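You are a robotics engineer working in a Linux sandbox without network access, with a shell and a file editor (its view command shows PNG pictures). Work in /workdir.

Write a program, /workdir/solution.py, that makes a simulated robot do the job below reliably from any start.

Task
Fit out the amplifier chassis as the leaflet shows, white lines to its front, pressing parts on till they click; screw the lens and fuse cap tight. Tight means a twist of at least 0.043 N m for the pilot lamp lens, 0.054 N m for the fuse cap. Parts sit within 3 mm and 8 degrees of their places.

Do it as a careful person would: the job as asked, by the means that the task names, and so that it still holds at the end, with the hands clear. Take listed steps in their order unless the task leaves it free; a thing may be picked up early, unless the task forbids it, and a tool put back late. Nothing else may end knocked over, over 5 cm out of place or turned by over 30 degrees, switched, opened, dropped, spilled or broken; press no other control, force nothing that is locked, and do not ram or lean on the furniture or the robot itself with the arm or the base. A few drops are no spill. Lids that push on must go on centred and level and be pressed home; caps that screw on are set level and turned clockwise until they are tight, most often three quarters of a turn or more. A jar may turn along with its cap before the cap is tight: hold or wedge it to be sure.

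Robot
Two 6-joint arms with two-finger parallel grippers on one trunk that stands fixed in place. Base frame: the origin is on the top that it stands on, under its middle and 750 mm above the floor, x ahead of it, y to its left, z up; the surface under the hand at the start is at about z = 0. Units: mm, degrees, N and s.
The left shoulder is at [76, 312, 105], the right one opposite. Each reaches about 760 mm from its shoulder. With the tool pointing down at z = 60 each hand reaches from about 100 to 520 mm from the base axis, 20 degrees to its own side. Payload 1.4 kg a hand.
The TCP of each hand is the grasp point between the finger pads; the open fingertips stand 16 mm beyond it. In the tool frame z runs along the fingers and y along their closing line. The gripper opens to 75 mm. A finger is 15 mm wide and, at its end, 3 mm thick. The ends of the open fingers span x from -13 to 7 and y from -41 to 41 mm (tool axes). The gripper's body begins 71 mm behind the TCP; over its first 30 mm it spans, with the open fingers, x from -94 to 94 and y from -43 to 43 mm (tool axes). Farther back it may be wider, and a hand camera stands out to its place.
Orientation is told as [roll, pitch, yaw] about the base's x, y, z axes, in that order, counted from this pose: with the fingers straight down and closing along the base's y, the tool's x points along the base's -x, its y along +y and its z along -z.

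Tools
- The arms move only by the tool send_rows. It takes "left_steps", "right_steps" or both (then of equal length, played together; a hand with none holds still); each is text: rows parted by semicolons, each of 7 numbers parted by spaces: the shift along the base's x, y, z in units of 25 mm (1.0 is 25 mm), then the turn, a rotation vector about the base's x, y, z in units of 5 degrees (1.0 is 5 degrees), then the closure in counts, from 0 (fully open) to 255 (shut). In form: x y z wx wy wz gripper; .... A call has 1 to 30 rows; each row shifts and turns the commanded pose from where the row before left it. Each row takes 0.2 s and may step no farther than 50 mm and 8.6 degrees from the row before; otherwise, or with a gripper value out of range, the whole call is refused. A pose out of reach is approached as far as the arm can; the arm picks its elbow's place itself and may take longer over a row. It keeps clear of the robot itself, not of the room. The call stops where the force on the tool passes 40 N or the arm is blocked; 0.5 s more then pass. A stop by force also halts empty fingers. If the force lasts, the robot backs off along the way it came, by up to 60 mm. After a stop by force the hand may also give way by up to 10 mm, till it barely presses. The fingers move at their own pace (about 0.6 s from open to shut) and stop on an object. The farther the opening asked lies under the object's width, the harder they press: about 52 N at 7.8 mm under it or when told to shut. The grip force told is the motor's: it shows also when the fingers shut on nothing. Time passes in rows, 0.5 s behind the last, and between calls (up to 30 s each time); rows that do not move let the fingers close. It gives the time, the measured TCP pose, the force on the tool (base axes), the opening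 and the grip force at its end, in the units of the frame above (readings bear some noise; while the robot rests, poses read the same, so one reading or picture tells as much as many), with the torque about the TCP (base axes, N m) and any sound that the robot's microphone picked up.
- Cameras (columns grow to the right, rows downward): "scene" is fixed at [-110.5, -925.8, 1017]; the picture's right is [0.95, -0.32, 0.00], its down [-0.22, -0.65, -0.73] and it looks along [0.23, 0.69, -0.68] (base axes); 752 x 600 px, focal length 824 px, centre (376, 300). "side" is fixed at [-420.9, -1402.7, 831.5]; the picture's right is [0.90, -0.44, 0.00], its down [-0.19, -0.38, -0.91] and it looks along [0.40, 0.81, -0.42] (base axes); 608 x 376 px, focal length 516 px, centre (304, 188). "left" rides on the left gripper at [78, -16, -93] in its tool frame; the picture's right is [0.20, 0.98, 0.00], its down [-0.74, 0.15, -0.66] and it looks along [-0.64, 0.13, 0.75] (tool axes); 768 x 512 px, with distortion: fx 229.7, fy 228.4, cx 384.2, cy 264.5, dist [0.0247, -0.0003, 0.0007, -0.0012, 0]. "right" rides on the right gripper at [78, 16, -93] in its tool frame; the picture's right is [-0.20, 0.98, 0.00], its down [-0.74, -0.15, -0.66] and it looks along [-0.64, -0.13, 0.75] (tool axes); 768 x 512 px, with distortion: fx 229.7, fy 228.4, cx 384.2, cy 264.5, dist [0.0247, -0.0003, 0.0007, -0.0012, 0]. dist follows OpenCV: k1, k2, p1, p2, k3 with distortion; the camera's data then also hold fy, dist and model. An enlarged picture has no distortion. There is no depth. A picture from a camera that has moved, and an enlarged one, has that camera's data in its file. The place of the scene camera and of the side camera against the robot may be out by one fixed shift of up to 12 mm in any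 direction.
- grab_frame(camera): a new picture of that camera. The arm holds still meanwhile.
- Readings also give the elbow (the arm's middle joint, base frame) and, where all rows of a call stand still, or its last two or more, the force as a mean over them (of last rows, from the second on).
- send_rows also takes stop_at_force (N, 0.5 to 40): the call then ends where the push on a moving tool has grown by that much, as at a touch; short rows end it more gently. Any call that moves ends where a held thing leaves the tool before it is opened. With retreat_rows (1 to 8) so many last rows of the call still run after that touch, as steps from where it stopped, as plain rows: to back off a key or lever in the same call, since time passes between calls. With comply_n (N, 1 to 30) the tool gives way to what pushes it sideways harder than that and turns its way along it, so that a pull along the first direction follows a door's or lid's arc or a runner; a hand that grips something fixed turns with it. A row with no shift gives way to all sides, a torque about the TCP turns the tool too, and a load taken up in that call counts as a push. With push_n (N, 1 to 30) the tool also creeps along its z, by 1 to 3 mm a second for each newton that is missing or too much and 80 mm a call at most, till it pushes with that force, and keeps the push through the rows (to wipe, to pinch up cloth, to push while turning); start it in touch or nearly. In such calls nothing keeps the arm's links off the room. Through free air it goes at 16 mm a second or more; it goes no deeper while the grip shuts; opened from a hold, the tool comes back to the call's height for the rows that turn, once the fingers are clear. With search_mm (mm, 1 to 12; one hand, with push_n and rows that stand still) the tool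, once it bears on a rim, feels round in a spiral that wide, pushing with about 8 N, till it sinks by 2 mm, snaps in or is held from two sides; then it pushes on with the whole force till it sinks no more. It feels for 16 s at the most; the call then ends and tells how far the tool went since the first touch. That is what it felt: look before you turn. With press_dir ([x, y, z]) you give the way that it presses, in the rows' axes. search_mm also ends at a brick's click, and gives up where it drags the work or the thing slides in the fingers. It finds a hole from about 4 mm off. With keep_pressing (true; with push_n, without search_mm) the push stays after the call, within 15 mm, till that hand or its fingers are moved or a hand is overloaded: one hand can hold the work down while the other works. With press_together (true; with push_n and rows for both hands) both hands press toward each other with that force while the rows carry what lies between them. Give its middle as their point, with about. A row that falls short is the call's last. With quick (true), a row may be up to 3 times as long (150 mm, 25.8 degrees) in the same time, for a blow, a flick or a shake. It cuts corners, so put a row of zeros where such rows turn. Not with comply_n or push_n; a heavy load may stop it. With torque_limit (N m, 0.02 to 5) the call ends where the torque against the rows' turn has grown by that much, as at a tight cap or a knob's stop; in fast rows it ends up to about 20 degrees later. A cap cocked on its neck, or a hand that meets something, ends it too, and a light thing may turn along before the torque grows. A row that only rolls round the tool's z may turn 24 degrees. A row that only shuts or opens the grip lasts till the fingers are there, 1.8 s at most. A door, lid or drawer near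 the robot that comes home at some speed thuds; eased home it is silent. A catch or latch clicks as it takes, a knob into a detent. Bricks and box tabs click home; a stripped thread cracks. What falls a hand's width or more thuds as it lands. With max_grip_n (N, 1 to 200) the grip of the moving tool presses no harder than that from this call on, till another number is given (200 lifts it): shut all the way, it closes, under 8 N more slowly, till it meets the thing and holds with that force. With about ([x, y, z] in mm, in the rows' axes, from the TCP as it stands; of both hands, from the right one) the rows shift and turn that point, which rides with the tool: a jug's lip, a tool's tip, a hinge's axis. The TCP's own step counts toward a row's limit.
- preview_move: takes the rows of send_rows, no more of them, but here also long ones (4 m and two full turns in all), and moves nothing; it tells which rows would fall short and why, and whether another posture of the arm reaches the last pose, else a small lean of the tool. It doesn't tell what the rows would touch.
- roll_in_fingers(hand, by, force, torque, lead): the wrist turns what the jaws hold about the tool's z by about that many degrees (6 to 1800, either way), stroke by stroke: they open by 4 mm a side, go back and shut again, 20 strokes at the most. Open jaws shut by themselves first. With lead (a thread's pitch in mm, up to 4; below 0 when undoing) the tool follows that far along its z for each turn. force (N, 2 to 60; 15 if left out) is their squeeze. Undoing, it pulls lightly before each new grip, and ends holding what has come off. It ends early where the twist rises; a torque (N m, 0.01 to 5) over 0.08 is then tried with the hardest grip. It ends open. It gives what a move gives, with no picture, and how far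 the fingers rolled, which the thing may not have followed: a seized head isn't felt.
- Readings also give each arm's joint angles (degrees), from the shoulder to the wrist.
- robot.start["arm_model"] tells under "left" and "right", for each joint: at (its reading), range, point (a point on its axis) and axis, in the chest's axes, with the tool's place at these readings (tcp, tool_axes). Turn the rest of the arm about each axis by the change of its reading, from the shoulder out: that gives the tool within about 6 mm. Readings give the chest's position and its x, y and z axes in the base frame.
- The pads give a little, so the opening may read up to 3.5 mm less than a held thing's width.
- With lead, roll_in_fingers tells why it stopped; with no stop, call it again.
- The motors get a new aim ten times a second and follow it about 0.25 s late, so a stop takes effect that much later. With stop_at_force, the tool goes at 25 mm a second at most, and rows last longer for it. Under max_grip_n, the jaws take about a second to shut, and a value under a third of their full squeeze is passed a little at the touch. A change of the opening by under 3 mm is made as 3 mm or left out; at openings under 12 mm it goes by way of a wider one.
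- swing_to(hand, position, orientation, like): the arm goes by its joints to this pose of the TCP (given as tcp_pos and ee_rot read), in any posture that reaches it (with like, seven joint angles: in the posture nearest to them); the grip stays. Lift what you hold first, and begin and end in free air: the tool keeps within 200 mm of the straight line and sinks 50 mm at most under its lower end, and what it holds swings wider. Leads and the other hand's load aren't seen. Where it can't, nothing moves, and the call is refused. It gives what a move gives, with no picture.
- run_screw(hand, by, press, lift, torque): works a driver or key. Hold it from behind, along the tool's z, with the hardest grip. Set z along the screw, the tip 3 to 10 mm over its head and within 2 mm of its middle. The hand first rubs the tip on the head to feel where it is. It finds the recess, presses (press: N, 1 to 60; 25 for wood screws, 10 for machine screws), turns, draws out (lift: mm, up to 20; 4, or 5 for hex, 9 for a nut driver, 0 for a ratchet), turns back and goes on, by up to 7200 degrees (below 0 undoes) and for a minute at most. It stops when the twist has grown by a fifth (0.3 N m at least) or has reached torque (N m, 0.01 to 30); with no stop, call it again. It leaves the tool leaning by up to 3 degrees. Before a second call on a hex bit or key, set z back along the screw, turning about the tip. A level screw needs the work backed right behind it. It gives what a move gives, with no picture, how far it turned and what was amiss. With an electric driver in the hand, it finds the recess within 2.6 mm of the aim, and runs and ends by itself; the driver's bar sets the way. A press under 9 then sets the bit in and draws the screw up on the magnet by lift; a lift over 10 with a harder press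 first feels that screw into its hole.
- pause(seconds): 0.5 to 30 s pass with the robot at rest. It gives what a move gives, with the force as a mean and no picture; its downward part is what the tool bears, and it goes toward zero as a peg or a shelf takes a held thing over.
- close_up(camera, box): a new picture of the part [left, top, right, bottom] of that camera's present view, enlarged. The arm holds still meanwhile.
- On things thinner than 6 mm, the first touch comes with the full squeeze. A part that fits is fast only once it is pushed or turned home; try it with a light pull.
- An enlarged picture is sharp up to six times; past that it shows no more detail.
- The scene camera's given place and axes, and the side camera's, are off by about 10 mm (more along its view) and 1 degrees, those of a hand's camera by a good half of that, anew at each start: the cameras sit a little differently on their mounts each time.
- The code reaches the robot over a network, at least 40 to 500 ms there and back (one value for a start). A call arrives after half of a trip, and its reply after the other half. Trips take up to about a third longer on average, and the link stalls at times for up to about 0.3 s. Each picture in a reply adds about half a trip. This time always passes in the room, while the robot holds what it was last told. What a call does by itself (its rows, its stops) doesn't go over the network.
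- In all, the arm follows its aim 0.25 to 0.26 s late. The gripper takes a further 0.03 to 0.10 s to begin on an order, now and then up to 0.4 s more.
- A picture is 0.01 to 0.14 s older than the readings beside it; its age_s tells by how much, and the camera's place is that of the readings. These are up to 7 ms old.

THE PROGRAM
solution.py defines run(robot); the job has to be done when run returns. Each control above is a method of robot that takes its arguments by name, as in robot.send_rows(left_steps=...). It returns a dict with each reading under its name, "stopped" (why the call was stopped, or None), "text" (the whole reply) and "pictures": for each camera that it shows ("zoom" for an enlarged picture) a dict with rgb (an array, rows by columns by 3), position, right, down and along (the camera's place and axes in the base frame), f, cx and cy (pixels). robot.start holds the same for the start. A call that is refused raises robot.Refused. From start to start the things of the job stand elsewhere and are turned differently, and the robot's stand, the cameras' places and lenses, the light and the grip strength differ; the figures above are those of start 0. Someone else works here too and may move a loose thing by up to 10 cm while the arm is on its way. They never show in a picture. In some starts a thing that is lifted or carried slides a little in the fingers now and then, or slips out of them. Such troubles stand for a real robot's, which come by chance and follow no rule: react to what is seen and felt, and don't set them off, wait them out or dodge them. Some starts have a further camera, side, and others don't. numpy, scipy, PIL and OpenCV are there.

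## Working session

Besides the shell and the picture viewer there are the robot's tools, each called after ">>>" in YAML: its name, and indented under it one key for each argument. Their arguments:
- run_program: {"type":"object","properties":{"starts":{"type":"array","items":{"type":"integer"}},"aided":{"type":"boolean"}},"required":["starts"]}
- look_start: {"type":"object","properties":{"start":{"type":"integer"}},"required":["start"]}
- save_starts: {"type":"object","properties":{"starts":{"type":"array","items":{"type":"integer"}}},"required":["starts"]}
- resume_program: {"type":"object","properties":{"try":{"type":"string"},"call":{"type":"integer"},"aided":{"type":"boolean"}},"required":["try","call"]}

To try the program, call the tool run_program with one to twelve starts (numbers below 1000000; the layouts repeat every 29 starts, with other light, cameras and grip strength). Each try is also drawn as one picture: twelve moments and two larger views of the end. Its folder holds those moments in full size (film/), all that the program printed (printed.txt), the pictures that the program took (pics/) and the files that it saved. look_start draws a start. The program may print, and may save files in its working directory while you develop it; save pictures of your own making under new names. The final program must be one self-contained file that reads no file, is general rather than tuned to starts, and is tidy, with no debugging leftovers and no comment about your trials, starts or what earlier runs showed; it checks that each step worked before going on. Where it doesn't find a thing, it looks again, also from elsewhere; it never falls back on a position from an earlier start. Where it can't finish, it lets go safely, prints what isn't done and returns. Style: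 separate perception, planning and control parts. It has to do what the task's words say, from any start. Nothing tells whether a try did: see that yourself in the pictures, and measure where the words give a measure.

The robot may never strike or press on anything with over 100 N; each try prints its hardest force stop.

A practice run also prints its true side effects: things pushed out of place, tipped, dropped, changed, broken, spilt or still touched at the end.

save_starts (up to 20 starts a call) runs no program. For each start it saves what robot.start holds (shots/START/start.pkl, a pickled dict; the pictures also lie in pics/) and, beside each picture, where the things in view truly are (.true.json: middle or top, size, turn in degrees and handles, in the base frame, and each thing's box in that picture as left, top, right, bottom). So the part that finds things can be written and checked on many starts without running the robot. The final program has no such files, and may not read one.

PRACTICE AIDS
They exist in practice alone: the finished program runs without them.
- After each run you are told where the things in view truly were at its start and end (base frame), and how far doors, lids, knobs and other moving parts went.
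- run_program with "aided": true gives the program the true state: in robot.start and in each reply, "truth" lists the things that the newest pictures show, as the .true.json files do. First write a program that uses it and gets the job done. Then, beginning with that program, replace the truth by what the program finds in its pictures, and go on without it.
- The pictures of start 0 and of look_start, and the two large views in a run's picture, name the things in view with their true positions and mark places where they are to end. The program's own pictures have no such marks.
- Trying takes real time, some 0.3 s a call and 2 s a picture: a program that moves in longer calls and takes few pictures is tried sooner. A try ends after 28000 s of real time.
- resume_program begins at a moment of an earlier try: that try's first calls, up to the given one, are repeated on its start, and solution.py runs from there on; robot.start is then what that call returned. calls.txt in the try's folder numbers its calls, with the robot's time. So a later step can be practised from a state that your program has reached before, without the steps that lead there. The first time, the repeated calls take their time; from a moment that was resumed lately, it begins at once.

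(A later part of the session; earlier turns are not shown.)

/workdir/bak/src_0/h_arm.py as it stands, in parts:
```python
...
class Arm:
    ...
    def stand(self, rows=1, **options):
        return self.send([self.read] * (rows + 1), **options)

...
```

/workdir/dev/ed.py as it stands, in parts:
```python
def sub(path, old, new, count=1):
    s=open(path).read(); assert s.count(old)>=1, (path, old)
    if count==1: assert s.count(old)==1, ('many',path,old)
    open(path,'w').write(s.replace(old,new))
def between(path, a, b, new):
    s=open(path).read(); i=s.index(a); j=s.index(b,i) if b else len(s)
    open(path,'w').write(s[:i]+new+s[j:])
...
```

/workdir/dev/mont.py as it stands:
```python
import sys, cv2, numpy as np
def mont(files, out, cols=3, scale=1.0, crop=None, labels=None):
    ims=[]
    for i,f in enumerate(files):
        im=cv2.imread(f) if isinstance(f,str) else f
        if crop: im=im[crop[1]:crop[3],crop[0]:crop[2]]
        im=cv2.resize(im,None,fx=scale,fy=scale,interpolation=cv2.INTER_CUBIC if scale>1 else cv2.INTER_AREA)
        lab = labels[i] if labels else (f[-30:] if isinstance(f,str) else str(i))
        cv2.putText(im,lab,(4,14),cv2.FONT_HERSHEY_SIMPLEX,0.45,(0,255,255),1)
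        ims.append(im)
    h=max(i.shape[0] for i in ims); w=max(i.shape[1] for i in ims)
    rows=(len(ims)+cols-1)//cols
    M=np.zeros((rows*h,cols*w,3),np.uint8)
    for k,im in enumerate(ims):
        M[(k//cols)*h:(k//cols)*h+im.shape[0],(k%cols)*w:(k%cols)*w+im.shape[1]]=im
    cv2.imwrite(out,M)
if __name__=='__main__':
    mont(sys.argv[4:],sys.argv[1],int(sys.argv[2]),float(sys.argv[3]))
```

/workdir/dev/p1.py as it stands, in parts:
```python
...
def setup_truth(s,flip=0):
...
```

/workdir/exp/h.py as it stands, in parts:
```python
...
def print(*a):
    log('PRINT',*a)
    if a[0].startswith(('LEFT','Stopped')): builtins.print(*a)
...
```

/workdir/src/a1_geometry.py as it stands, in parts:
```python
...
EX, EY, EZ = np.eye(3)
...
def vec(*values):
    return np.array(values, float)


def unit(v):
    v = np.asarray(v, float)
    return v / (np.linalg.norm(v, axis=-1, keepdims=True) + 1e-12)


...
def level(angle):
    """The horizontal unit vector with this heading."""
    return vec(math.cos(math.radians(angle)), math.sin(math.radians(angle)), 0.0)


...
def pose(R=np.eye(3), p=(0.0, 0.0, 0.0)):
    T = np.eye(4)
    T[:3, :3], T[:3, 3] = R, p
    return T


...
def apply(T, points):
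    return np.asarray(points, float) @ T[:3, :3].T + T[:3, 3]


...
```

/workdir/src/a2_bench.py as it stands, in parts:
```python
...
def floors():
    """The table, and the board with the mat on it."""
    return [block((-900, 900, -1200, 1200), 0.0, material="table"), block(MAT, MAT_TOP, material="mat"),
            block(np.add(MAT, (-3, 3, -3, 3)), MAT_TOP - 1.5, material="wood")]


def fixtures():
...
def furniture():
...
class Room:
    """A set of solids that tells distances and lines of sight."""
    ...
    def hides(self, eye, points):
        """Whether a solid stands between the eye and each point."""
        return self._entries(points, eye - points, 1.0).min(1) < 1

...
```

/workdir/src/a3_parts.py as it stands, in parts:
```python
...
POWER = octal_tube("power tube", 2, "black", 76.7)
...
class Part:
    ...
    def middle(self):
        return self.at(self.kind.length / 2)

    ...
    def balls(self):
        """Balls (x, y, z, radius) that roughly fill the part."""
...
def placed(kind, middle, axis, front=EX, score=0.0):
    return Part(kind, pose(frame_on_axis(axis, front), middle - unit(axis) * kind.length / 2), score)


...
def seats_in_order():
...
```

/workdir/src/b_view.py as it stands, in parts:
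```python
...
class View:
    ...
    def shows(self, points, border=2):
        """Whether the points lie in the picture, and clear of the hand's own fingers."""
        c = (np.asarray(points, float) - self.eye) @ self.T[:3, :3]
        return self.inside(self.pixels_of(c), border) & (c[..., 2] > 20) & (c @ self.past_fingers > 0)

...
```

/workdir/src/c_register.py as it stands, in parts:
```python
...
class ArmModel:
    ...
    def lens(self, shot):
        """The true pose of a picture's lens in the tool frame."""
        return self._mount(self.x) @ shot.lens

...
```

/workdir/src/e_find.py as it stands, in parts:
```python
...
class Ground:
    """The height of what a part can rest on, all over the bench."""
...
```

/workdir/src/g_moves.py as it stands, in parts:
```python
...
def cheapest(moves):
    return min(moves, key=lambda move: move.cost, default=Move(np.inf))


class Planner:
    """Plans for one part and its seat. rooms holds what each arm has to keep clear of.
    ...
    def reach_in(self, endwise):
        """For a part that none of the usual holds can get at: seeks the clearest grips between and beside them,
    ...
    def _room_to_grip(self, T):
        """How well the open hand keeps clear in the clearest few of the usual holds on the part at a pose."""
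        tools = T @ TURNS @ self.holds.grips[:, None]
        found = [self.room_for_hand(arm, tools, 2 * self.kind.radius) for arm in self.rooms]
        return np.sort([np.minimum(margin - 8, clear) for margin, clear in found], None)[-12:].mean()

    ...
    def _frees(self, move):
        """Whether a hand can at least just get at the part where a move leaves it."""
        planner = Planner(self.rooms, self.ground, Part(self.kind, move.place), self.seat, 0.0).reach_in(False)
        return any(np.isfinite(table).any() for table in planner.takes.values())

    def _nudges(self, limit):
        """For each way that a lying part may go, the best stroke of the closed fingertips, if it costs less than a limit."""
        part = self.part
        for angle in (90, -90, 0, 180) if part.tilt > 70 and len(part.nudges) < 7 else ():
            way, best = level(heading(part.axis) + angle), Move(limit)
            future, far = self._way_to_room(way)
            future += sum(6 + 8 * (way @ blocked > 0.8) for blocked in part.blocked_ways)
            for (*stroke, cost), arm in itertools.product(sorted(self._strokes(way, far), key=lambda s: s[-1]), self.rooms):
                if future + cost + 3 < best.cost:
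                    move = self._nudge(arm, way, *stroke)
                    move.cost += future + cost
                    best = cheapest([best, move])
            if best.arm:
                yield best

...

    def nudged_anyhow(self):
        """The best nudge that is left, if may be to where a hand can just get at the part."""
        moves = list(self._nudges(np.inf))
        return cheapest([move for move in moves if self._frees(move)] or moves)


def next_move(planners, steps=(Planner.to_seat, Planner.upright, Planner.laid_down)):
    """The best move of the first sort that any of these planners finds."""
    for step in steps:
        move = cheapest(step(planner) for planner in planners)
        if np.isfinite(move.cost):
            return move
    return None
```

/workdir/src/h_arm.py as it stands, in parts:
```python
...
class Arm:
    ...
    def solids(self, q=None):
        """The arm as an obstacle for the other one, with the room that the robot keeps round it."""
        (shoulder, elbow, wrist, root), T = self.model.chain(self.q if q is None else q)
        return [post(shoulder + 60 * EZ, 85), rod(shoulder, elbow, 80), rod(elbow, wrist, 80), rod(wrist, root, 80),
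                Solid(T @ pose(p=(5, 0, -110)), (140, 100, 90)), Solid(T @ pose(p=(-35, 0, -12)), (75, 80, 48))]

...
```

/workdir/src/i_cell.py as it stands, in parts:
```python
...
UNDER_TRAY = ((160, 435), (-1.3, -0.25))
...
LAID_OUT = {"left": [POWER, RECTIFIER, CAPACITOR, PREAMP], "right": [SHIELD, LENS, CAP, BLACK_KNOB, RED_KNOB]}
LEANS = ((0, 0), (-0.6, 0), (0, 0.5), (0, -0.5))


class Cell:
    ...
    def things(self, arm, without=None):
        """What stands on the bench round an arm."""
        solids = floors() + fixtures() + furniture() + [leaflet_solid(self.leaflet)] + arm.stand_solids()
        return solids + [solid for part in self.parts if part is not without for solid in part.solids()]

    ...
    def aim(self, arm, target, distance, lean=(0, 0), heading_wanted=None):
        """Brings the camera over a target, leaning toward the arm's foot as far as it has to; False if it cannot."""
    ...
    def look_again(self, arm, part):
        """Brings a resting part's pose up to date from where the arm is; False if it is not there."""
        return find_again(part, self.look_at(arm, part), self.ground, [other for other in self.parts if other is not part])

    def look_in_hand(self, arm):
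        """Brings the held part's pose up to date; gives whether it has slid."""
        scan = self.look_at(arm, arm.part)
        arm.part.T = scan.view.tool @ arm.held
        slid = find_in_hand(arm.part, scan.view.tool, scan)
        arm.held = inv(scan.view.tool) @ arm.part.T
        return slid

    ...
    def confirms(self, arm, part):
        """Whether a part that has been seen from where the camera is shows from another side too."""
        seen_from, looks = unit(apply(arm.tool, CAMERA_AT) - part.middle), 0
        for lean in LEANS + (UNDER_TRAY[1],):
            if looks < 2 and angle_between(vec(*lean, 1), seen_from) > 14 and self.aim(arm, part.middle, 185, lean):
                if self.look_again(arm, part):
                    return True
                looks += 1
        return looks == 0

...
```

View /workdir/v/pl.png

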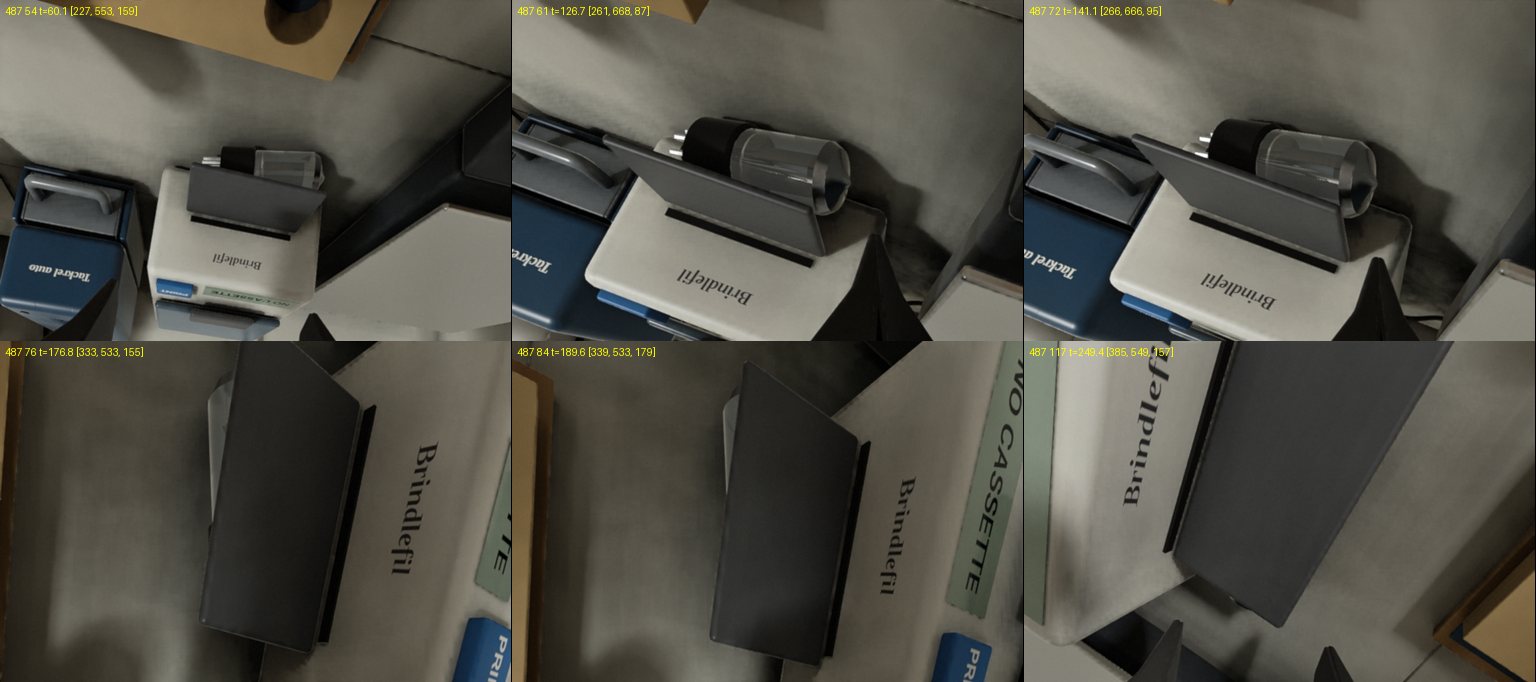

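```bash
cd /workdir
cat dev/p1.py | head -60; cat dev/lib.py | head -40; cat dev/ed.py
```

```text
exec(open('/workdir/dev/lib.py').read())
F={}
for n in 'ab': F.update(pickle.load(open(f'/workdir/dev/found{n}.pkl','rb')))
KN={k.name:k for k in KINDS}
class A:
    def __init__(s,name,st,x):
        s.name=name; s.kinematics=Kinematics(st['arm_model'][name],st['chest position']); s.model=ArmModel(s.kinematics,vec(260,120,0)); s.model.x=x
        s.foot=s.model.on_bench(s.kinematics.base*(1,1,0)); s.q=vec(50*s.kinematics.sign_of_side,-28,108,80,0,0)
    solids=Arm.solids; stand=Arm.stand_solids
def setup(s):
    st=pickle.load(open(f'/workdir/shots/{s}/start.pkl','rb')); D=data(SURVEY[s])
    arms=[A(n,st,D['x'][n]) for n in('left','right')]
    parts=[]
    for n in('left','right'):
        for name,T,sc,l in F[s,n]:
            p=Part(KN[name],T,sc); p.line_seen=l; parts.append(p)
    parts.append(Part(FUSE,pose(p=FUSE_STAND*(1,1,0)+9*EZ)))
    if s==23:
        parts.append(placed(POWER,vec(165,441,15.5),level(115))); parts.append(placed(PREAMP,vec(67,253,37),unit(vec(-0.3,0.1,0.9))))
    return arms,parts
def setup_truth(s,flip=0):
    st=pickle.load(open(f'/workdir/shots/{s}/start.pkl','rb')); x=np.zeros(25); x[14]=120-CY[s]
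    arms=[A(n,st,x.copy()) for n in('left','right')]; parts=[]; rnd=np.random.default_rng(s)
    kinds={v:k for k,v in NAMES.items() if 'knob' not in k.name}
    for t in truth(s):
        k=next((k for n,k in kinds.items() if t['name'].startswith(n)),None)
        if k is None or any(norm(p.middle-t['p'])<9 for p in parts): continue
        if t['tilt']<50: parts.append(placed(k,t['p'],EZ,level(t['yaw']-90))); parts[-1].line_seen=True
        else: parts.append(placed(k,t['p'],level(t['yaw']+90+180*((flip+rnd.integers(2))%2)),-EZ))
    for k in (BLACK_KNOB,)*3+(RED_KNOB,)*2+(CAP,LENS,FUSE):
        while sum(p.kind is k for p in parts)<k.count:
            p=Part(k,pose(rot(EZ*rnd.uniform(0,360)),FUSE_STAND*(1,1,0)+9*EZ if k is FUSE else (rnd.uniform(-105,75),rnd.uniform(-440,-230),9))); p.line_seen=True
            if k is FUSE or all(overlap(p,o)<-12 for o in parts): parts.append(p)
    return arms,parts
if __name__=='__main__':
  ground=Ground(); random=np.random.default_rng(0)
  for s in [int(a) for a in sys.argv[1].split(',')]:
    arms,parts=setup(s); print('=== layout',s,CY[s]); n=0; T0=time.time()
    for seat in leaflet():
        for step in range(5):
            t0=time.time(); options=[p for p in parts if p.kind is seat.kind and not p.fitted]
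            if not options: print(seat.name,'no part'); break
            pl=[]
            for p in options:
                base=floors()+fixtures()+furniture()+[so for o in parts if o is not p for so in o.solids()]
                rooms={a:Room(base+a.stand()+arms[1-i].solids()) for i,a in enumerate(arms)}
                pl.append(Planner(rooms,ground,p,seat,0.0))
            if not any(x.can_be_taken() for x in pl):
                for x in pl: x.reach_in()
                print('   reach in')
            for how in('to_seat','upright','laid_down'):
                m=cheapest(getattr(x,how)() for x in pl)
                if np.isfinite(m.cost): break
            if not np.isfinite(m.cost): print('  ',seat.name,seat.kind.name,'NO MOVE',[(p.middle.round().tolist(),round(p.tilt),x.can_be_taken(),[len(f[0]) for f in x.fits.values()]) for p,x in zip(options,pl)],f'{time.time()-t0:.1f}s'); break
            p=m.part; tool=p.T@m.grip; t2=m.place@m.grip; n+=1
            print(f"   {seat.kind.name[:8]:8s} {how:9s} {m.arm.name[0]} c{m.cost:.1f} from {p.middle.round()} t{p.tilt:.0f} lean {angle_between(m.grip[:3,2],-EZ):.0f} h{m.grip[2,3]:.0f} tool {angle_between(tool[:3,2],-EZ):.0f}->{angle_between(t2[:3,2],-EZ):.0f} to {m.place[:3,3].round()} {time.time()-t0:.1f}s")
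            p.T=m.place
            if m.seated: p.fitted=True; break
    print('moves',n,f'cpu {time.time()-T0:.0f}')
import pickle,sys,glob,json,os,time
for _f in sorted(glob.glob('/workdir/src/*.py')): exec(compile(open(_f).read(),_f,'exec'))
sys.path.insert(0,'/workdir/dev')
from mont import mont
np.set_printoptions(precision=2,suppress=True,linewidth=170)
def loadlog(d):
    L=pickle.load(open(d+'/log.pkl','rb'))
    return L
def getview(d,i,L=None):
    L=L or loadlog(d); p=dict(L[i]); p['rgb']=cv2.imread(f'{d}/p{i:03d}.jpg')[...,::-1]; v=View(p); v.meta=L[i]; return v
def picview(d,name):
    p=json.load(open(f'{d}/pics/{name}.json')); p['rgb']=cv2.imread(f'{d}/pics/{name}.png')[...,::-1]; return View(p)
def rectify(v,z,x0,x1,y0,y1,s=2,grid=50):
    X,Y=np.meshgrid(np.arange(x1,x0,-1/s),np.arange(y1,y0,-1/s),indexing='ij')
    px=v.project(np.stack([X,Y,np.full_like(X,z)],-1)); im=v.sample(px,v.rgb); im[~v.inside(px,0)]=0
    im=np.ascontiguousarray(im[...,::-1]).astype(np.uint8)
    if grid:
        for x in range(-1000,1000,grid):
            if x0<x<x1: r=int((x1-x)*s); im[r,::4]=(0,255,255); cv2.putText(im,str(x),(0,r-2),0,0.35,(0,255,255))
            if y0<x<y1: c=int((y1-x)*s); im[::4,c]=(0,255,255); cv2.putText(im,str(x),(c+1,im.shape[0]-3),0,0.35,(0,255,255))
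    return im
def bgr(v): return np.ascontiguousarray(v.rgb[...,::-1]).astype(np.uint8)
def dots(im,px,c=(0,255,0),s=1):
    for p in np.asarray(px).reshape(-1,2):
        if np.all(np.abs(p)<5000): cv2.circle(im,(int((p[0]*s-0.5)*8),int((p[1]*s-0.5)*8)),6,c,-1,cv2.LINE_AA,3)
def thaw(d):
    v=View.__new__(View); v.__dict__.update({k:x for k,x in d.items() if k!='jpg'})
    v.rgb=cv2.imdecode(d['jpg'],1)[...,::-1].copy()
    s=Shot.__new__(Shot); s.__dict__.update(d['shot']); v.shot=s; return v
def data(d):
    return pickle.load(open(d+'/data.pkl','rb'))
def views(d,tag=None,arm=None):
    return [thaw(v) for v in data(d)['views'] if (tag is None or v['tag']==tag) and (arm is None or v.get('arm')==arm)]
SURVEY={int(os.path.dirname(f).split('start')[1]):os.path.dirname(f) for f in sorted(glob.glob('/workdir/runs/01[0-2]_start*/data.pkl'))}
CY={0:100,1:200,2:100,3:200,4:200,5:200,6:200,7:50,8:100,9:200,10:100,11:150,12:200,13:200,14:150,15:50,16:100,17:100,18:150,19:200,20:200,21:200,22:200,23:150,24:100,25:100,26:100,27:50,28:150}
def truth(s):
    out={}
    T=list(data(SURVEY[s])['truth']) if s in SURVEY else []
    for f in glob.glob(f'/workdir/shots/{s}/pics/*.true.json'): T+=json.load(open(f))['things']
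    for t in T:
def sub(path, old, new, count=1):
    s=open(path).read(); assert s.count(old)>=1, (path, old)
    if count==1: assert s.count(old)==1, ('many',path,old)
    open(path,'w').write(s.replace(old,new))
def between(path, a, b, new):
    s=open(path).read(); i=s.index(a); j=s.index(b,i) if b else len(s)
    open(path,'w').write(s[:i]+new+s[j:])
A1,A2,A3,B,C,D,E,F,G,H,I,J=['/workdir/src/'+n+'.py' for n in 'a1_geometry a2_bench a3_parts b_view c_register d_scan e_find f_paths g_moves h_arm i_cell j_job'.split()]
HH='/workdir/exp/h.py'
```

```bash
cd /workdir; cat > dev/t110.py <<'E'
import sys
ARGS=sys.argv[1:]; sys.argv=['x']
exec(open('/workdir/dev/p1.py').read().split("if __name__")[0])
ground=Ground(); seat=seats_in_order()[0]
arms,parts=setup_truth(23)
parts=[p for p in parts if p.middle[0]<120]
def tube(x,y,h): return placed(POWER,vec(x,y,15.4),level(h)-POWER.droop*EZ,EZ)
def planner(p,spare=12): return Planner({a:Room(floors()+fixtures()+furniture()+[so for o in parts for so in o.solids()]+a.stand()+arms[1-i].solids()) for i,a in enumerate(arms)},ground,p,seat,0.0,spare)
def best_clear(p,spare):
    pl=planner(p,spare).reach_in(False); return min(t.min() for t in pl.takes.values())
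if ARGS[0]=='map':
  for x,y,h in [(165,441,103),(165,443,103),(165,445,103),(164,448,103),(163,452,103),(165,435,103),(167,428,103),(170,444,93),(170,452,93),(170,436,92),(160,441,103),(155,441,103)]:
    p=tube(x,y,h); t=time.time(); print((x,y,h),f'room {planner(p)._room_to_grip(p.T):.1f}',[round(best_clear(p,s),1) for s in (12,12,7,7)],f'{time.time()-t:.1f}s',flush=True)
if ARGS[0]=='nudge':
  for rep in range(int(ARGS[2])):
    p=tube(*eval(ARGS[1])); pl=planner(p); t=time.time(); print('base room',round(pl._room_to_grip(p.T),1))
    for m in pl._nudges(np.inf):
        T=p.T@m.grip; print('  ',(m.place[:3,3]-p.T[:3,3]).round(1),f'cost {m.cost:.0f} room {pl._room_to_grip(m.place):.1f}','tip',apply(T,16*EZ).round(),'z',T[:3,2].round(2),'x',T[:3,0].round(2),f'{time.time()-t:.0f}s',flush=True)
E
(python dev/t110.py map > /tmp/a.txt &  python dev/t110.py nudge "(165,441,103)" 6 > /tmp/b.txt; wait); cat /tmp/a.txt /tmp/b.txt
```

```text
(165, 441, 103) room -3.1 [np.float64(inf), np.float64(inf), np.float64(inf), np.float64(inf)] 9.0s
(165, 443, 103) room -3.1 [np.float64(inf), np.float64(inf), np.float64(inf), np.float64(inf)] 8.8s
(165, 445, 103) room -3.1 [np.float64(23.5), np.float64(22.5), np.float64(22.8), np.float64(inf)] 9.0s
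(164, 448, 103) room -2.9 [np.float64(19.3), np.float64(20.3), np.float64(19.5), np.float64(18.7)] 9.2s
(163, 452, 103) room -2.7 [np.float64(16.8), np.float64(16.9), np.float64(15.8), np.float64(16.1)] 9.2s
(165, 435, 103) room -3.2 [np.float64(inf), np.float64(inf), np.float64(inf), np.float64(inf)] 9.3s
(167, 428, 103) room -3.6 [np.float64(inf), np.float64(inf), np.float64(inf), np.float64(inf)] 9.3s
(170, 444, 93) room -5.5 [np.float64(inf), np.float64(inf), np.float64(inf), np.float64(inf)] 8.9s
(170, 452, 93) room -5.6 [np.float64(inf), np.float64(inf), np.float64(inf), np.float64(inf)] 8.7s
(170, 436, 92) room -5.5 [np.float64(inf), np.float64(inf), np.float64(inf), np.float64(inf)] 9.4s
(160, 441, 103) room -2.6 [np.float64(inf), np.float64(inf), np.float64(inf), np.float64(inf)] 9.2s
(155, 441, 103) room -2.6 [np.float64(inf), np.float64(inf), np.float64(inf), np.float64(inf)] 9.4s
base room -3.1
   [-4.5 -1.   0. ] cost 31 room -2.7 tip [183. 485.  15.] z [ 0.31  0.05 -0.95] x [-0.12 -0.99 -0.09] 29s
   [6.8 1.6 0. ] cost 28 room -4.9 tip [140. 441.  10.] z [ 0.69  0.08 -0.72] x [ 0.08 -1.   -0.03] 40s
   [-1.8  7.8  0. ] cost 35 room -2.8 tip [174. 386.  15.] z [ 0.37  0.58 -0.73] x [-0.26  0.82  0.52] 60s
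   [ 1.6 -6.8  0. ] cost 27 room -3.4 tip [151. 496.  13.] z [ 0.75  0.29 -0.59] x [ 0.02 -0.91 -0.42] 67s
base room -3.1
   [-4.5 -1.   0. ] cost 31 room -2.7 tip [183. 488.  13.] z [ 0.25  0.12 -0.96] x [ 0.06 -0.99 -0.11] 28s
   [6.9 1.6 0. ] cost 29 room -4.9 tip [137. 446.  10.] z [ 0.54  0.49 -0.68] x [ 0.51 -0.84 -0.2 ] 39s
   [-1.9  8.2  0. ] cost 36 room -2.8 tip [175. 393.  10.] z [ 0.37  0.56 -0.74] x [-0.23  0.82  0.52] 50s
   [ 1.6 -6.9  0. ] cost 27 room -3.4 tip [156. 490.  14.] z [ 0.66 -0.25 -0.71] x [-0.74 -0.05 -0.67] 53s
base room -3.1
   [-4.4 -1.   0. ] cost 31 room -2.7 tip [184. 488.  12.] z [ 0.28  0.13 -0.95] x [ 0.03 -0.99 -0.12] 12s
   [6.7 1.5 0. ] cost 29 room -4.8 tip [140. 444.  13.] z [ 0.77  0.03 -0.63] x [-0.03 -1.   -0.09] 17s
   [-1.9  8.   0. ] cost 36 room -2.8 tip [172. 390.  14.] z [ 0.36  0.59 -0.72] x [-0.24  0.81  0.54] 25s
   [ 1.6 -6.8  0. ] cost 27 room -3.4 tip [157. 489.  14.] z [ 0.64 -0.29 -0.71] x [-0.76 -0.11 -0.64] 28s
base room -3.1
   [-4.5 -1.   0. ] cost 31 room -2.7 tip [182. 488.  11.] z [ 0.28  0.11 -0.95] x [-0.08 -0.99 -0.14] 13s
   [6.9 1.6 0. ] cost 28 room -4.9 tip [138. 446.  11.] z [ 0.72  0.06 -0.69] x [ 0.03 -1.   -0.06] 17s
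   [ 1.6 -6.8  0. ] cost 27 room -3.4 tip [158. 490.  15.] z [ 0.66 -0.25 -0.71] x [-0.74 -0.05 -0.67] 29s
base room -3.1
   [-4.4 -1.   0. ] cost 31 room -2.7 tip [182. 487.  13.] z [ 0.27  0.07 -0.96] x [-0.05 -0.99 -0.09] 14s
   [6.8 1.6 0. ] cost 29 room -4.9 tip [132. 449.  10.] z [ 0.54  0.4  -0.74] x [ 0.47 -0.87 -0.12] 19s
   [ 1.6 -6.9  0. ] cost 27 room -3.4 tip [152. 495.  10.] z [ 0.66  0.39 -0.64] x [ 0.44 -0.89 -0.09] 31s
base room -3.1
   [-4.4 -1.   0. ] cost 31 room -2.7 tip [183. 484.  15.] z [ 0.48 -0.06 -0.88] x [-0.42 -0.89 -0.17] 11s
   [6.9 1.6 0. ] cost 28 room -4.9 tip [138. 444.  10.] z [ 0.61  0.34 -0.71] x [ 0.38 -0.92 -0.11] 16s
   [-2.5 11.   0. ] cost 34 room -2.6 tip [172. 389.   8.] z [ 0.35  0.55 -0.76] x [-0.24  0.84  0.49] 25s
   [ 1.6 -6.8  0. ] cost 27 room -3.4 tip [158. 489.  13.] z [ 0.67 -0.26 -0.7 ] x [-0.74 -0.09 -0.67] 28s
```

```bash
cd /workdir; cat > /tmp/e1.py <<'E'
exec(open('/workdir/dev/ed.py').read())
between(G,'    def nudged_anyhow(self):','\n\ndef next_move','''    def nudged_anyhow(self):
        """The best nudge that is left: if may be to where a hand can just get at the part, else one that does no harm.

        A cramped stroke is easily overlooked, so it is sought more than once."""
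        room, moves, harmless = self._room_to_grip(self.part.T), [], []
        for _ in range(4):
            found = list(self._nudges(np.inf))
            freeing = [move for move in found if self._frees(move)]
            if freeing or not found:
                return cheapest(freeing or harmless or moves)
            moves += found
            harmless += [move for move in found if self._room_to_grip(move.place) > room - 0.1]
        return cheapest(harmless or moves)
''')
sub(G,'len(part.nudges) < 7','len(part.nudges) < 10')
sub(I,'''LEANS = ((0, 0), (-0.6, 0), (0, 0.5), (0, -0.5))
''','''LEANS = ((0, 0), (-0.6, 0), (0, 0.5), (0, -0.5))
LOW_LEANS = (UNDER_TRAY[1], (-1.8, -0.3))
''')
sub(I,'''    def look_in_hand(self, arm):''','''    def share_in_sight(self, arm, part, eye):
        return 1 - Room(self.things(arm, part)).hides(eye, part.balls()[:, :3]).mean()

    def is_hidden(self, arm, part, tool):
        """Whether other things hide most of a part from the camera of a hand at a pose."""
        return self.share_in_sight(arm, part, apply(tool, arm.lens[:3, 3])) < 0.4

    def look_past_cover(self, arm, part):
        """Like look_again, but if the part is hidden from where the arm is, then from where most of it shows."""
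        for lean in sorted(LEANS + LOW_LEANS, key=lambda lean: -self.share_in_sight(arm, part, part.middle + 215 * unit(vec(*lean, 1)))):
            if self.is_hidden(arm, part, arm.tool):
                self.aim(arm, part.middle, 215, lean)
        return self.look_again(arm, part)

    def look_in_hand(self, arm):''')
sub(I,'for lean in LEANS + (UNDER_TRAY[1],):','for lean in LEANS + LOW_LEANS:')
E
python /tmp/e1.py; sed -n 1,227p src/a1_geometry.py | grep -n -E "CAMERA_AT|def " ; grep -n "CAMERA_AT" src/*.py; sed -n '/^class ArmModel/,/^def /p' src/c_register.py
```

```text
29:def vec(*values):
33:def unit(v):
38:def norm(v):
42:def cross(a, b):
46:def wrap(angle):
50:def heading(v):
54:def level(angle):
59:def angle_between(a, b):
63:def rot(rotation_vector):
67:def rotvec(R):
71:def align(a, b):
77:def pose(R=np.eye(3), p=(0.0, 0.0, 0.0)):
83:def inv(T):
87:def apply(T, points):
91:def shifted(T, shift):
95:def turned(T, rotation_vector, about):
100:def blend(A, B, share):
105:def pose_gap(A, B):
110:def frame_on_axis(axis, front=EX):
136:    def __init__(self, model, chest):
145:    def from_reading(self, a):
149:    def chain(self, q):
154:        def way(pitch):
165:    def forward(self, q):
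168:    def wrist_points(self, q):
175:    def levers(self, q, point, way=EZ):
183:    def loads(self, q):
187:    def pressing(self, q, point, force, outward=0.0):
191:    def inverse(self, T):
210:    def folding_margin(self, q):
220:    def margin(self, q):
225:def pose_from_reading(position, roll_pitch_yaw):
src/c_register.py:191:CAMERA_AT = vec(78.0, 0.0, -93.0)
src/c_register.py:223:        return nudged(pose(p=CAMERA_AT), x[self.MOUNT]) @ pose(p=-CAMERA_AT)
src/f_paths.py:180:    lens = vec(CAMERA_AT[0], -16 * model.kinematics.sign_of_side, CAMERA_AT[2])
src/i_cell.py:249:        seen_from, looks = unit(apply(arm.tool, CAMERA_AT) - part.middle), 0
class ArmModel:
    """Takes joint readings to the true poses of the tool and its camera in the bench frame."""

    ZERO, SAG, PLAY, FOOT, MOUNT = slice(0, 6), slice(6, 12), 12, slice(13, 19), slice(19, 25)
    SPREAD = vec(2, 2, 2, 2.5, 2.5, 4, 0.01, 0.15, 0.2, 0.5, 0.8, 0.8, 0.15, 40, 100, 5, 0.8, 0.8, 3, 4, 4, 4, 0.6, 0.6, 0.6)
    SCATTER = np.diag(vec(0.3, 0.3, 0.3, 0.08, 0.08, 0.08) ** 2)

    def __init__(self, kinematics, bench):
        self.kinematics, self.bench = kinematics, bench
        self.x, self.covariance = np.zeros(len(self.SPREAD)), np.diag(self.SPREAD ** 2)
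        self.prior, self.pull = np.diag(self.SPREAD ** -2.0), np.zeros(len(self.SPREAD))
        self.shots, self.tips = [], []

    def _foot(self, x):
        base = self.kinematics.base
        return pose(rot(x[self.FOOT][3:]), base - self.bench + x[self.FOOT][:3]) @ pose(p=-base)

    def _mount(self, x):
        return nudged(pose(p=CAMERA_AT), x[self.MOUNT]) @ pose(p=-CAMERA_AT)

    def _errors(self, q, play, x):
        errors = x[self.ZERO] + x[self.SAG] * self.kinematics.loads(q)
        errors[0] -= x[self.PLAY] * play
        return errors

    def chain(self, q, play=0.0, x=None):
        x = self.x if x is None else x
        points, T = self.kinematics.chain(q + self._errors(q, play, x))
        foot = self._foot(x)
        return apply(foot, points), foot @ T

    def tool(self, q, play=0.0):
        return self.chain(q, play)[1]

    def joints(self, T, play=0.0):
        """The readings at which the tool truly has this pose; not a number out of reach."""
        q = self.kinematics.inverse(inv(self._foot(self.x)) @ T)
        return q if np.isnan(q).any() else q - self._errors(q - self.x[self.ZERO], play, self.x)

    def rough_joints(self, poses):
        """The readings for many poses at once, leaving out the sag."""
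        return self.kinematics.inverse(inv(self._foot(self.x)) @ poses) - self.x[self.ZERO]

    def on_bench(self, point):
        """A point of the robot's base frame in the bench frame."""
        return apply(self._foot(self.x), point)

    def lens(self, shot):
        """The true pose of a picture's lens in the tool frame."""
        return self._mount(self.x) @ shot.lens

    def camera(self, shot, x=None):
        x = self.x if x is None else x
        return self.chain(shot.joints, shot.play, x)[1] @ self._mount(x) @ shot.lens

    def doubt(self, shot):
        """The covariance of the camera's pose as it is reckoned from the joints."""
        T = self.camera(shot)
        J = np.array([nudge_between(T, self.camera(shot, self.x + 0.01 * e)) for e in np.eye(len(self.x))]).T / 0.01
        return J @ self.covariance @ J.T + self.SCATTER

    def learn_view(self, shot, T, information):
        shot.T = T
        shot.weight = np.linalg.cholesky(np.linalg.inv(np.linalg.inv(information + 1e-4 * np.eye(6)) + self.SCATTER)).T
        if len(self.shots) >= 6:
            self._fold(self.shots.pop(0))
        self.shots.append(shot)
        self._fit()

    def learn_tips(self, lens, directions, points):
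        """Takes the directions, in the lens's axes, in which these points of the tool were seen."""
        self.tips = [(lens, d, p) for d, p in zip(directions, points)]
        self._fit()

    def _misfit(self, x, shots, tips):
        parts = [s.weight @ nudge_between(s.T, self.camera(s, x)) for s in shots]
        for lens, direction, point in tips:
            parts.append((unit(apply(inv(self._mount(x) @ lens), point)) - direction) / 0.0015)
        return np.concatenate(parts)

    def _linearised(self, shots, tips):
        misfit = self._misfit(self.x, shots, tips)
        return misfit, np.array([self._misfit(self.x + 0.01 * e, shots, tips) - misfit for e in np.eye(len(self.x))]).T / 0.01

    def _fold(self, shot):
        """Keeps what an old picture told, at half its weight, without keeping the picture."""
        misfit, J = self._linearised([shot], [])
        weight = 0.5 / np.sqrt(1 + (misfit / 2) ** 2)
        self.prior = self.prior + J.T @ (J * weight[:, None])
        self.pull = self.pull + J.T @ (weight * (J @ self.x - misfit))

    def _fit(self):
        for _ in range(4):
            misfit, J = self._linearised(self.shots, self.tips)
            step = np.zeros(len(self.x))
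            for _ in range(5):
                weight = 1 / np.sqrt(1 + ((misfit + J @ step) / 2) ** 2)
                self.covariance = np.linalg.inv(J.T @ (J * weight[:, None]) + self.prior)
                step = -self.covariance @ (J.T @ (weight * misfit) + self.prior @ self.x - self.pull)
            self.x = self.x + step
            if np.abs(step / self.SPREAD).max() < 0.25:
                break


def locate_camera(model, shot, view, edges, room):
```

```bash
cd /workdir; ls runs/039_start453/film; python dev/pl.py 039 453 470 1300 | cut -c1-3500; cat runs/039_start453/printed.txt
```

```text
00_0s.png
01_52s.png
02_126s.png
03_212s.png
04_349s.png
05_542s.png
06_873s.png
07_1077s.png
08_1334s.png
09_1642s.png
10_2027s.png
11_2387s.png
361 361
284L@471(278,370,89) 293L@487(183,523,184) 303L@507(152,464,186) 306L@512(226,517,253) 310L@516(215,481,258) 313L@520(217,584,254) 316L@525(315,476,250) 319L@530(246,462,197) 322L@534(343,539,201) 325L@538(318,585,245) 329L@542(247,574,198) 332L@551(342,640,196) 335L@556(102,469,247) 338L@561(109,571,244) 341L@567(205,360,253) 345L@574(170,360,165) 353L@588(265,430,133) 362L@604(188,483,185) 371L@620(90,467,49) 382L@639(297,470,174) 391L@660(255,345,212) 403L@676(256,343,235) 406L@682(226,517,253) 409L@686(218,477,254) 412L@690(216,583,251) 415L@695(316,479,252) 418L@700(247,460,200) 421L@704(343,539,199) 425L@708(318,584,249) 428L@712(348,520,222) 431L@721(404,466,176) 434L@725(341,505,244) 437L@729(340,552,219) 440L@737(263,590,185) 443L@741(353,569,247) 447L@746(346,520,226) 450L@753(368,435,179) 453L@757(341,507,242) 456L@761(341,555,220) 459L@765(341,507,243) 462L@770(242,458,199) 465L@774(334,373,197) 468L@778(310,464,250) 471L@783(242,452,199) 475L@788(341,529,197) 478L@792(312,575,245) 481L@796(336,508,220) 484L@800(373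,435,178) 487L@804(341,503,244) 490L@809(241,457,198) 493L@814(345,531,198) 496L@818(311,468,247) 499L@823(239,452,198) 502L@828(343,527,200) 506L@832(313,575,244) 509L@836(335,511,219) 512L@840(405,460,175) 522L@861(291,575,187) 525L@865(348,517,248) 528L@873(340,455,221) 532L@877(338,506,246) 535L@881(311,466,251) 538L@886(338,497,216) 541L@890(366,430,180) 544L@894(340,501,241) 547L@899(244,508,201) 550L@904(344,585,193) 553L@908(310,468,249) 556L@913(336,496,218) 560L@920(266,518,191) 571L@942(423,429,151) 574L@946(340,503,244) 577L@950(309,467,251) 580L@955(337,497,217) 583L@959(357,427,179) 596L@978(339,501,245) 599L@982(309,467,250) 602L@986(336,395,218) 605L@990(369,320,177) 608L@994(339,389,244) 611L@999(244,393,197) 614L@1004(342,470,196) 617L@1009(307,360,248) 620L@1013(237,390,197) 623L@1018(340,466,196) 627L@1022(406,359,233) 630L@1026(346,383,213) 633L@1030(373,315,172) 643L@1051(257,455,171) 646L@1056(350,396,249) 649L@1065(342,301,229) 652L@1069(250,306,204) 655L@1074(302,361,248) 659L@1078(334,387,217) 662L@1086(311,492,170) 672L@1102(351,396,252) 675L@1111(342,304,226) 678L@1115(251,309,202) 681L@1120(304,360,250) 684L@1125(403,360,236) 687L@1129(311,467,247) 690L@1134(408,464,234) 694L@1140(208,363,254) 697L@1145(303,253,296) 700L@1152(216,479,256) 703L@1159(365,261,235) 706L@1166(319,583,254) 709L@1171(414,585,240) 712L@1178(246,542,145) 715L@1183(213,589,255) 718L@1191(305,149,296) 722L@1198(104,478,251) 725L@1207(352,180,235) 728L@1216(205,147,295) 731L@1223(313,683,232) 734L@1227(411,683,232) 737L@1234(104,590,249) 740L@1240(213,694,246) 743L@1247(103,158,244) 746L@1252(301,39,293) 749L@1260(275,144,167) 753L@1265(207,44,295) 756L@1274(108,693,246) 759L@1284(94,84,238) 763R@1294(295,-72,256) 766R@1298(392,-67,249)
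preamp tube: the fingers did not close on the preamp tube
preamp tube: the fingers did not close on the preamp tube
preamp tube: the fingers did not close on the preamp tube
preamp tube: the fingers did not close on the preamp tube
preamp tube: the fingers did not close on the preamp tube
preamp tube: the fingers did not close on the preamp tube
preamp tube: the fingers did not close on the preamp tube
preamp tube: the fingers did not close on the preamp tube
preamp tube: the fingers did not close on the preamp tube
preamp tube: the fingers did not close on the preamp tube
Stopped: the preamp tube could not be fitted.
Not done: preamp tube on the preamp socket 3; shield on the preamp tube 1; shield on the preamp tube 2; shield on the preamp tube 3; fuse on the fuse holder; pilot lamp lens on the pilot lamp; fuse cap on the fuse holder; red knob on the shaft 1; black knob on the shaft 2; black knob on the shaft 3; black knob on the shaft 4; red knob on the shaft 5
```

```bash
cd /workdir; python - <<'E'
from PIL import Image
a=Image.open('runs/039_start453/film/11_2387s.png'); print(a.size)
import glob; print(glob.glob('runs/039_start453/*'))
E
python dev/pl.py 039 453 z 284 293 303 353 371 437 522 560 662
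```

```text
(640, 400)
['runs/039_start453/film', 'runs/039_start453/calls.txt', 'runs/039_start453/solution.py', 'runs/039_start453/printed.txt', 'runs/039_start453/pics', 'runs/039_start453/film.png']
```

View /workdir/v/pl.png

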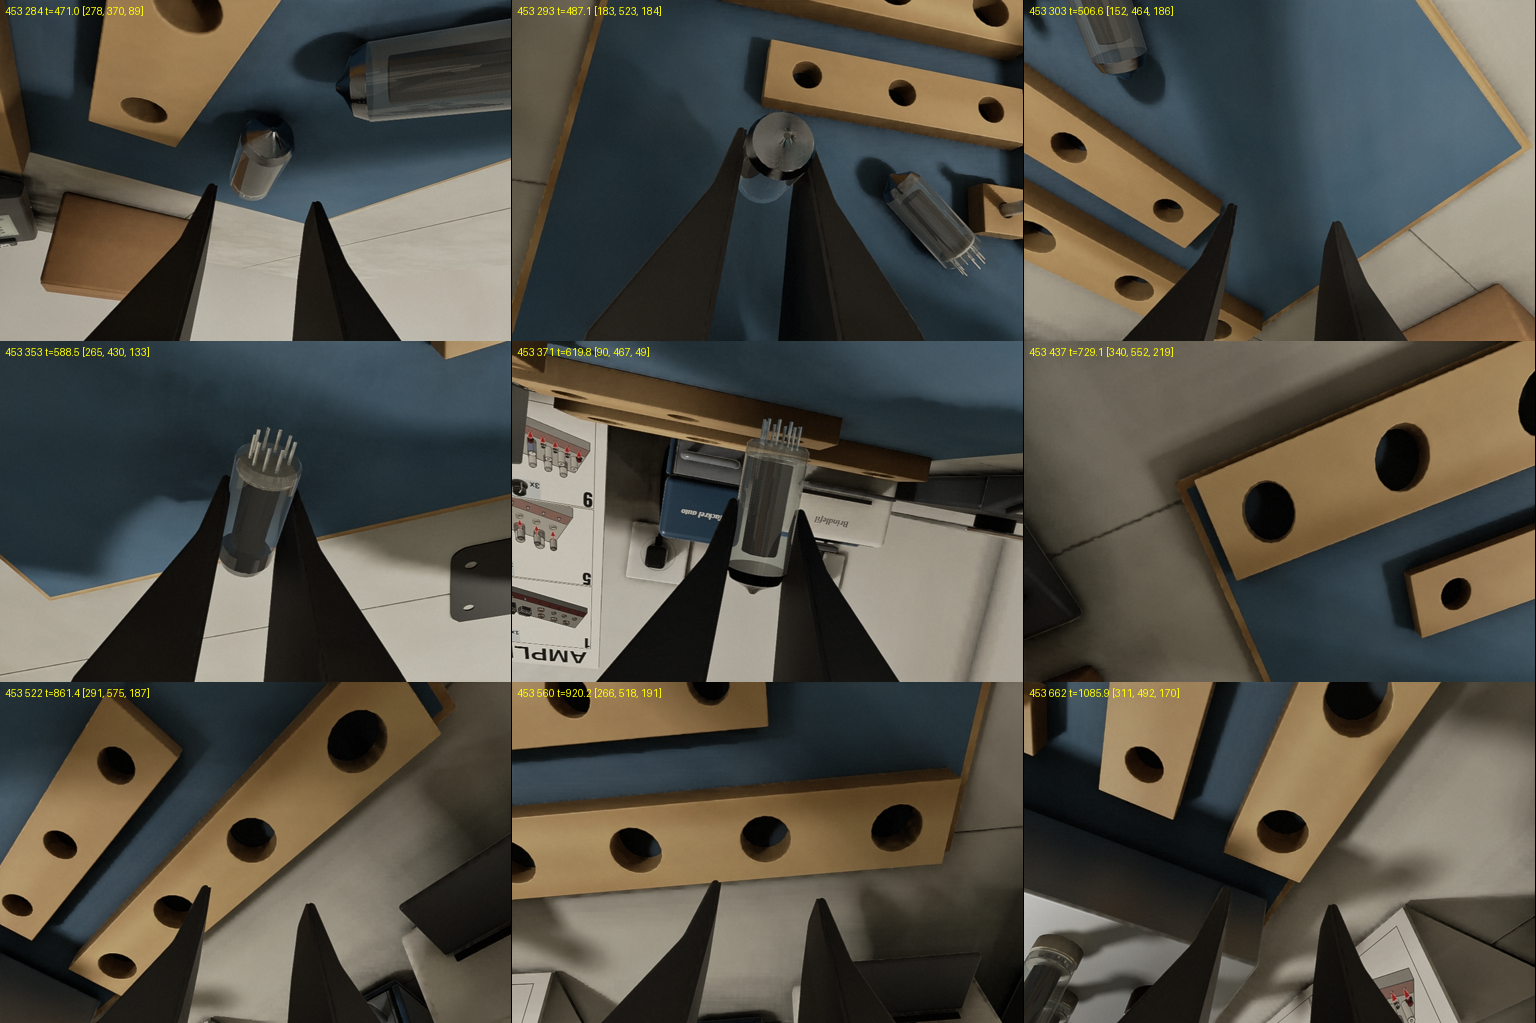

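View /workdir/runs/039_start453/film/11_2387s.png

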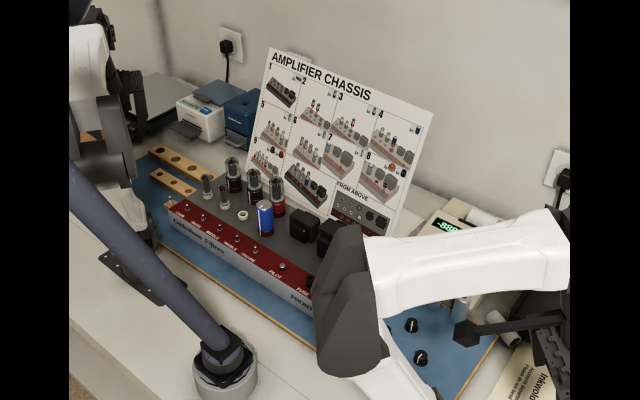

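```bash
cd /workdir; python dev/pl.py 039 453 m 303 338 737 740 756 731
```

```text
(no output)
```

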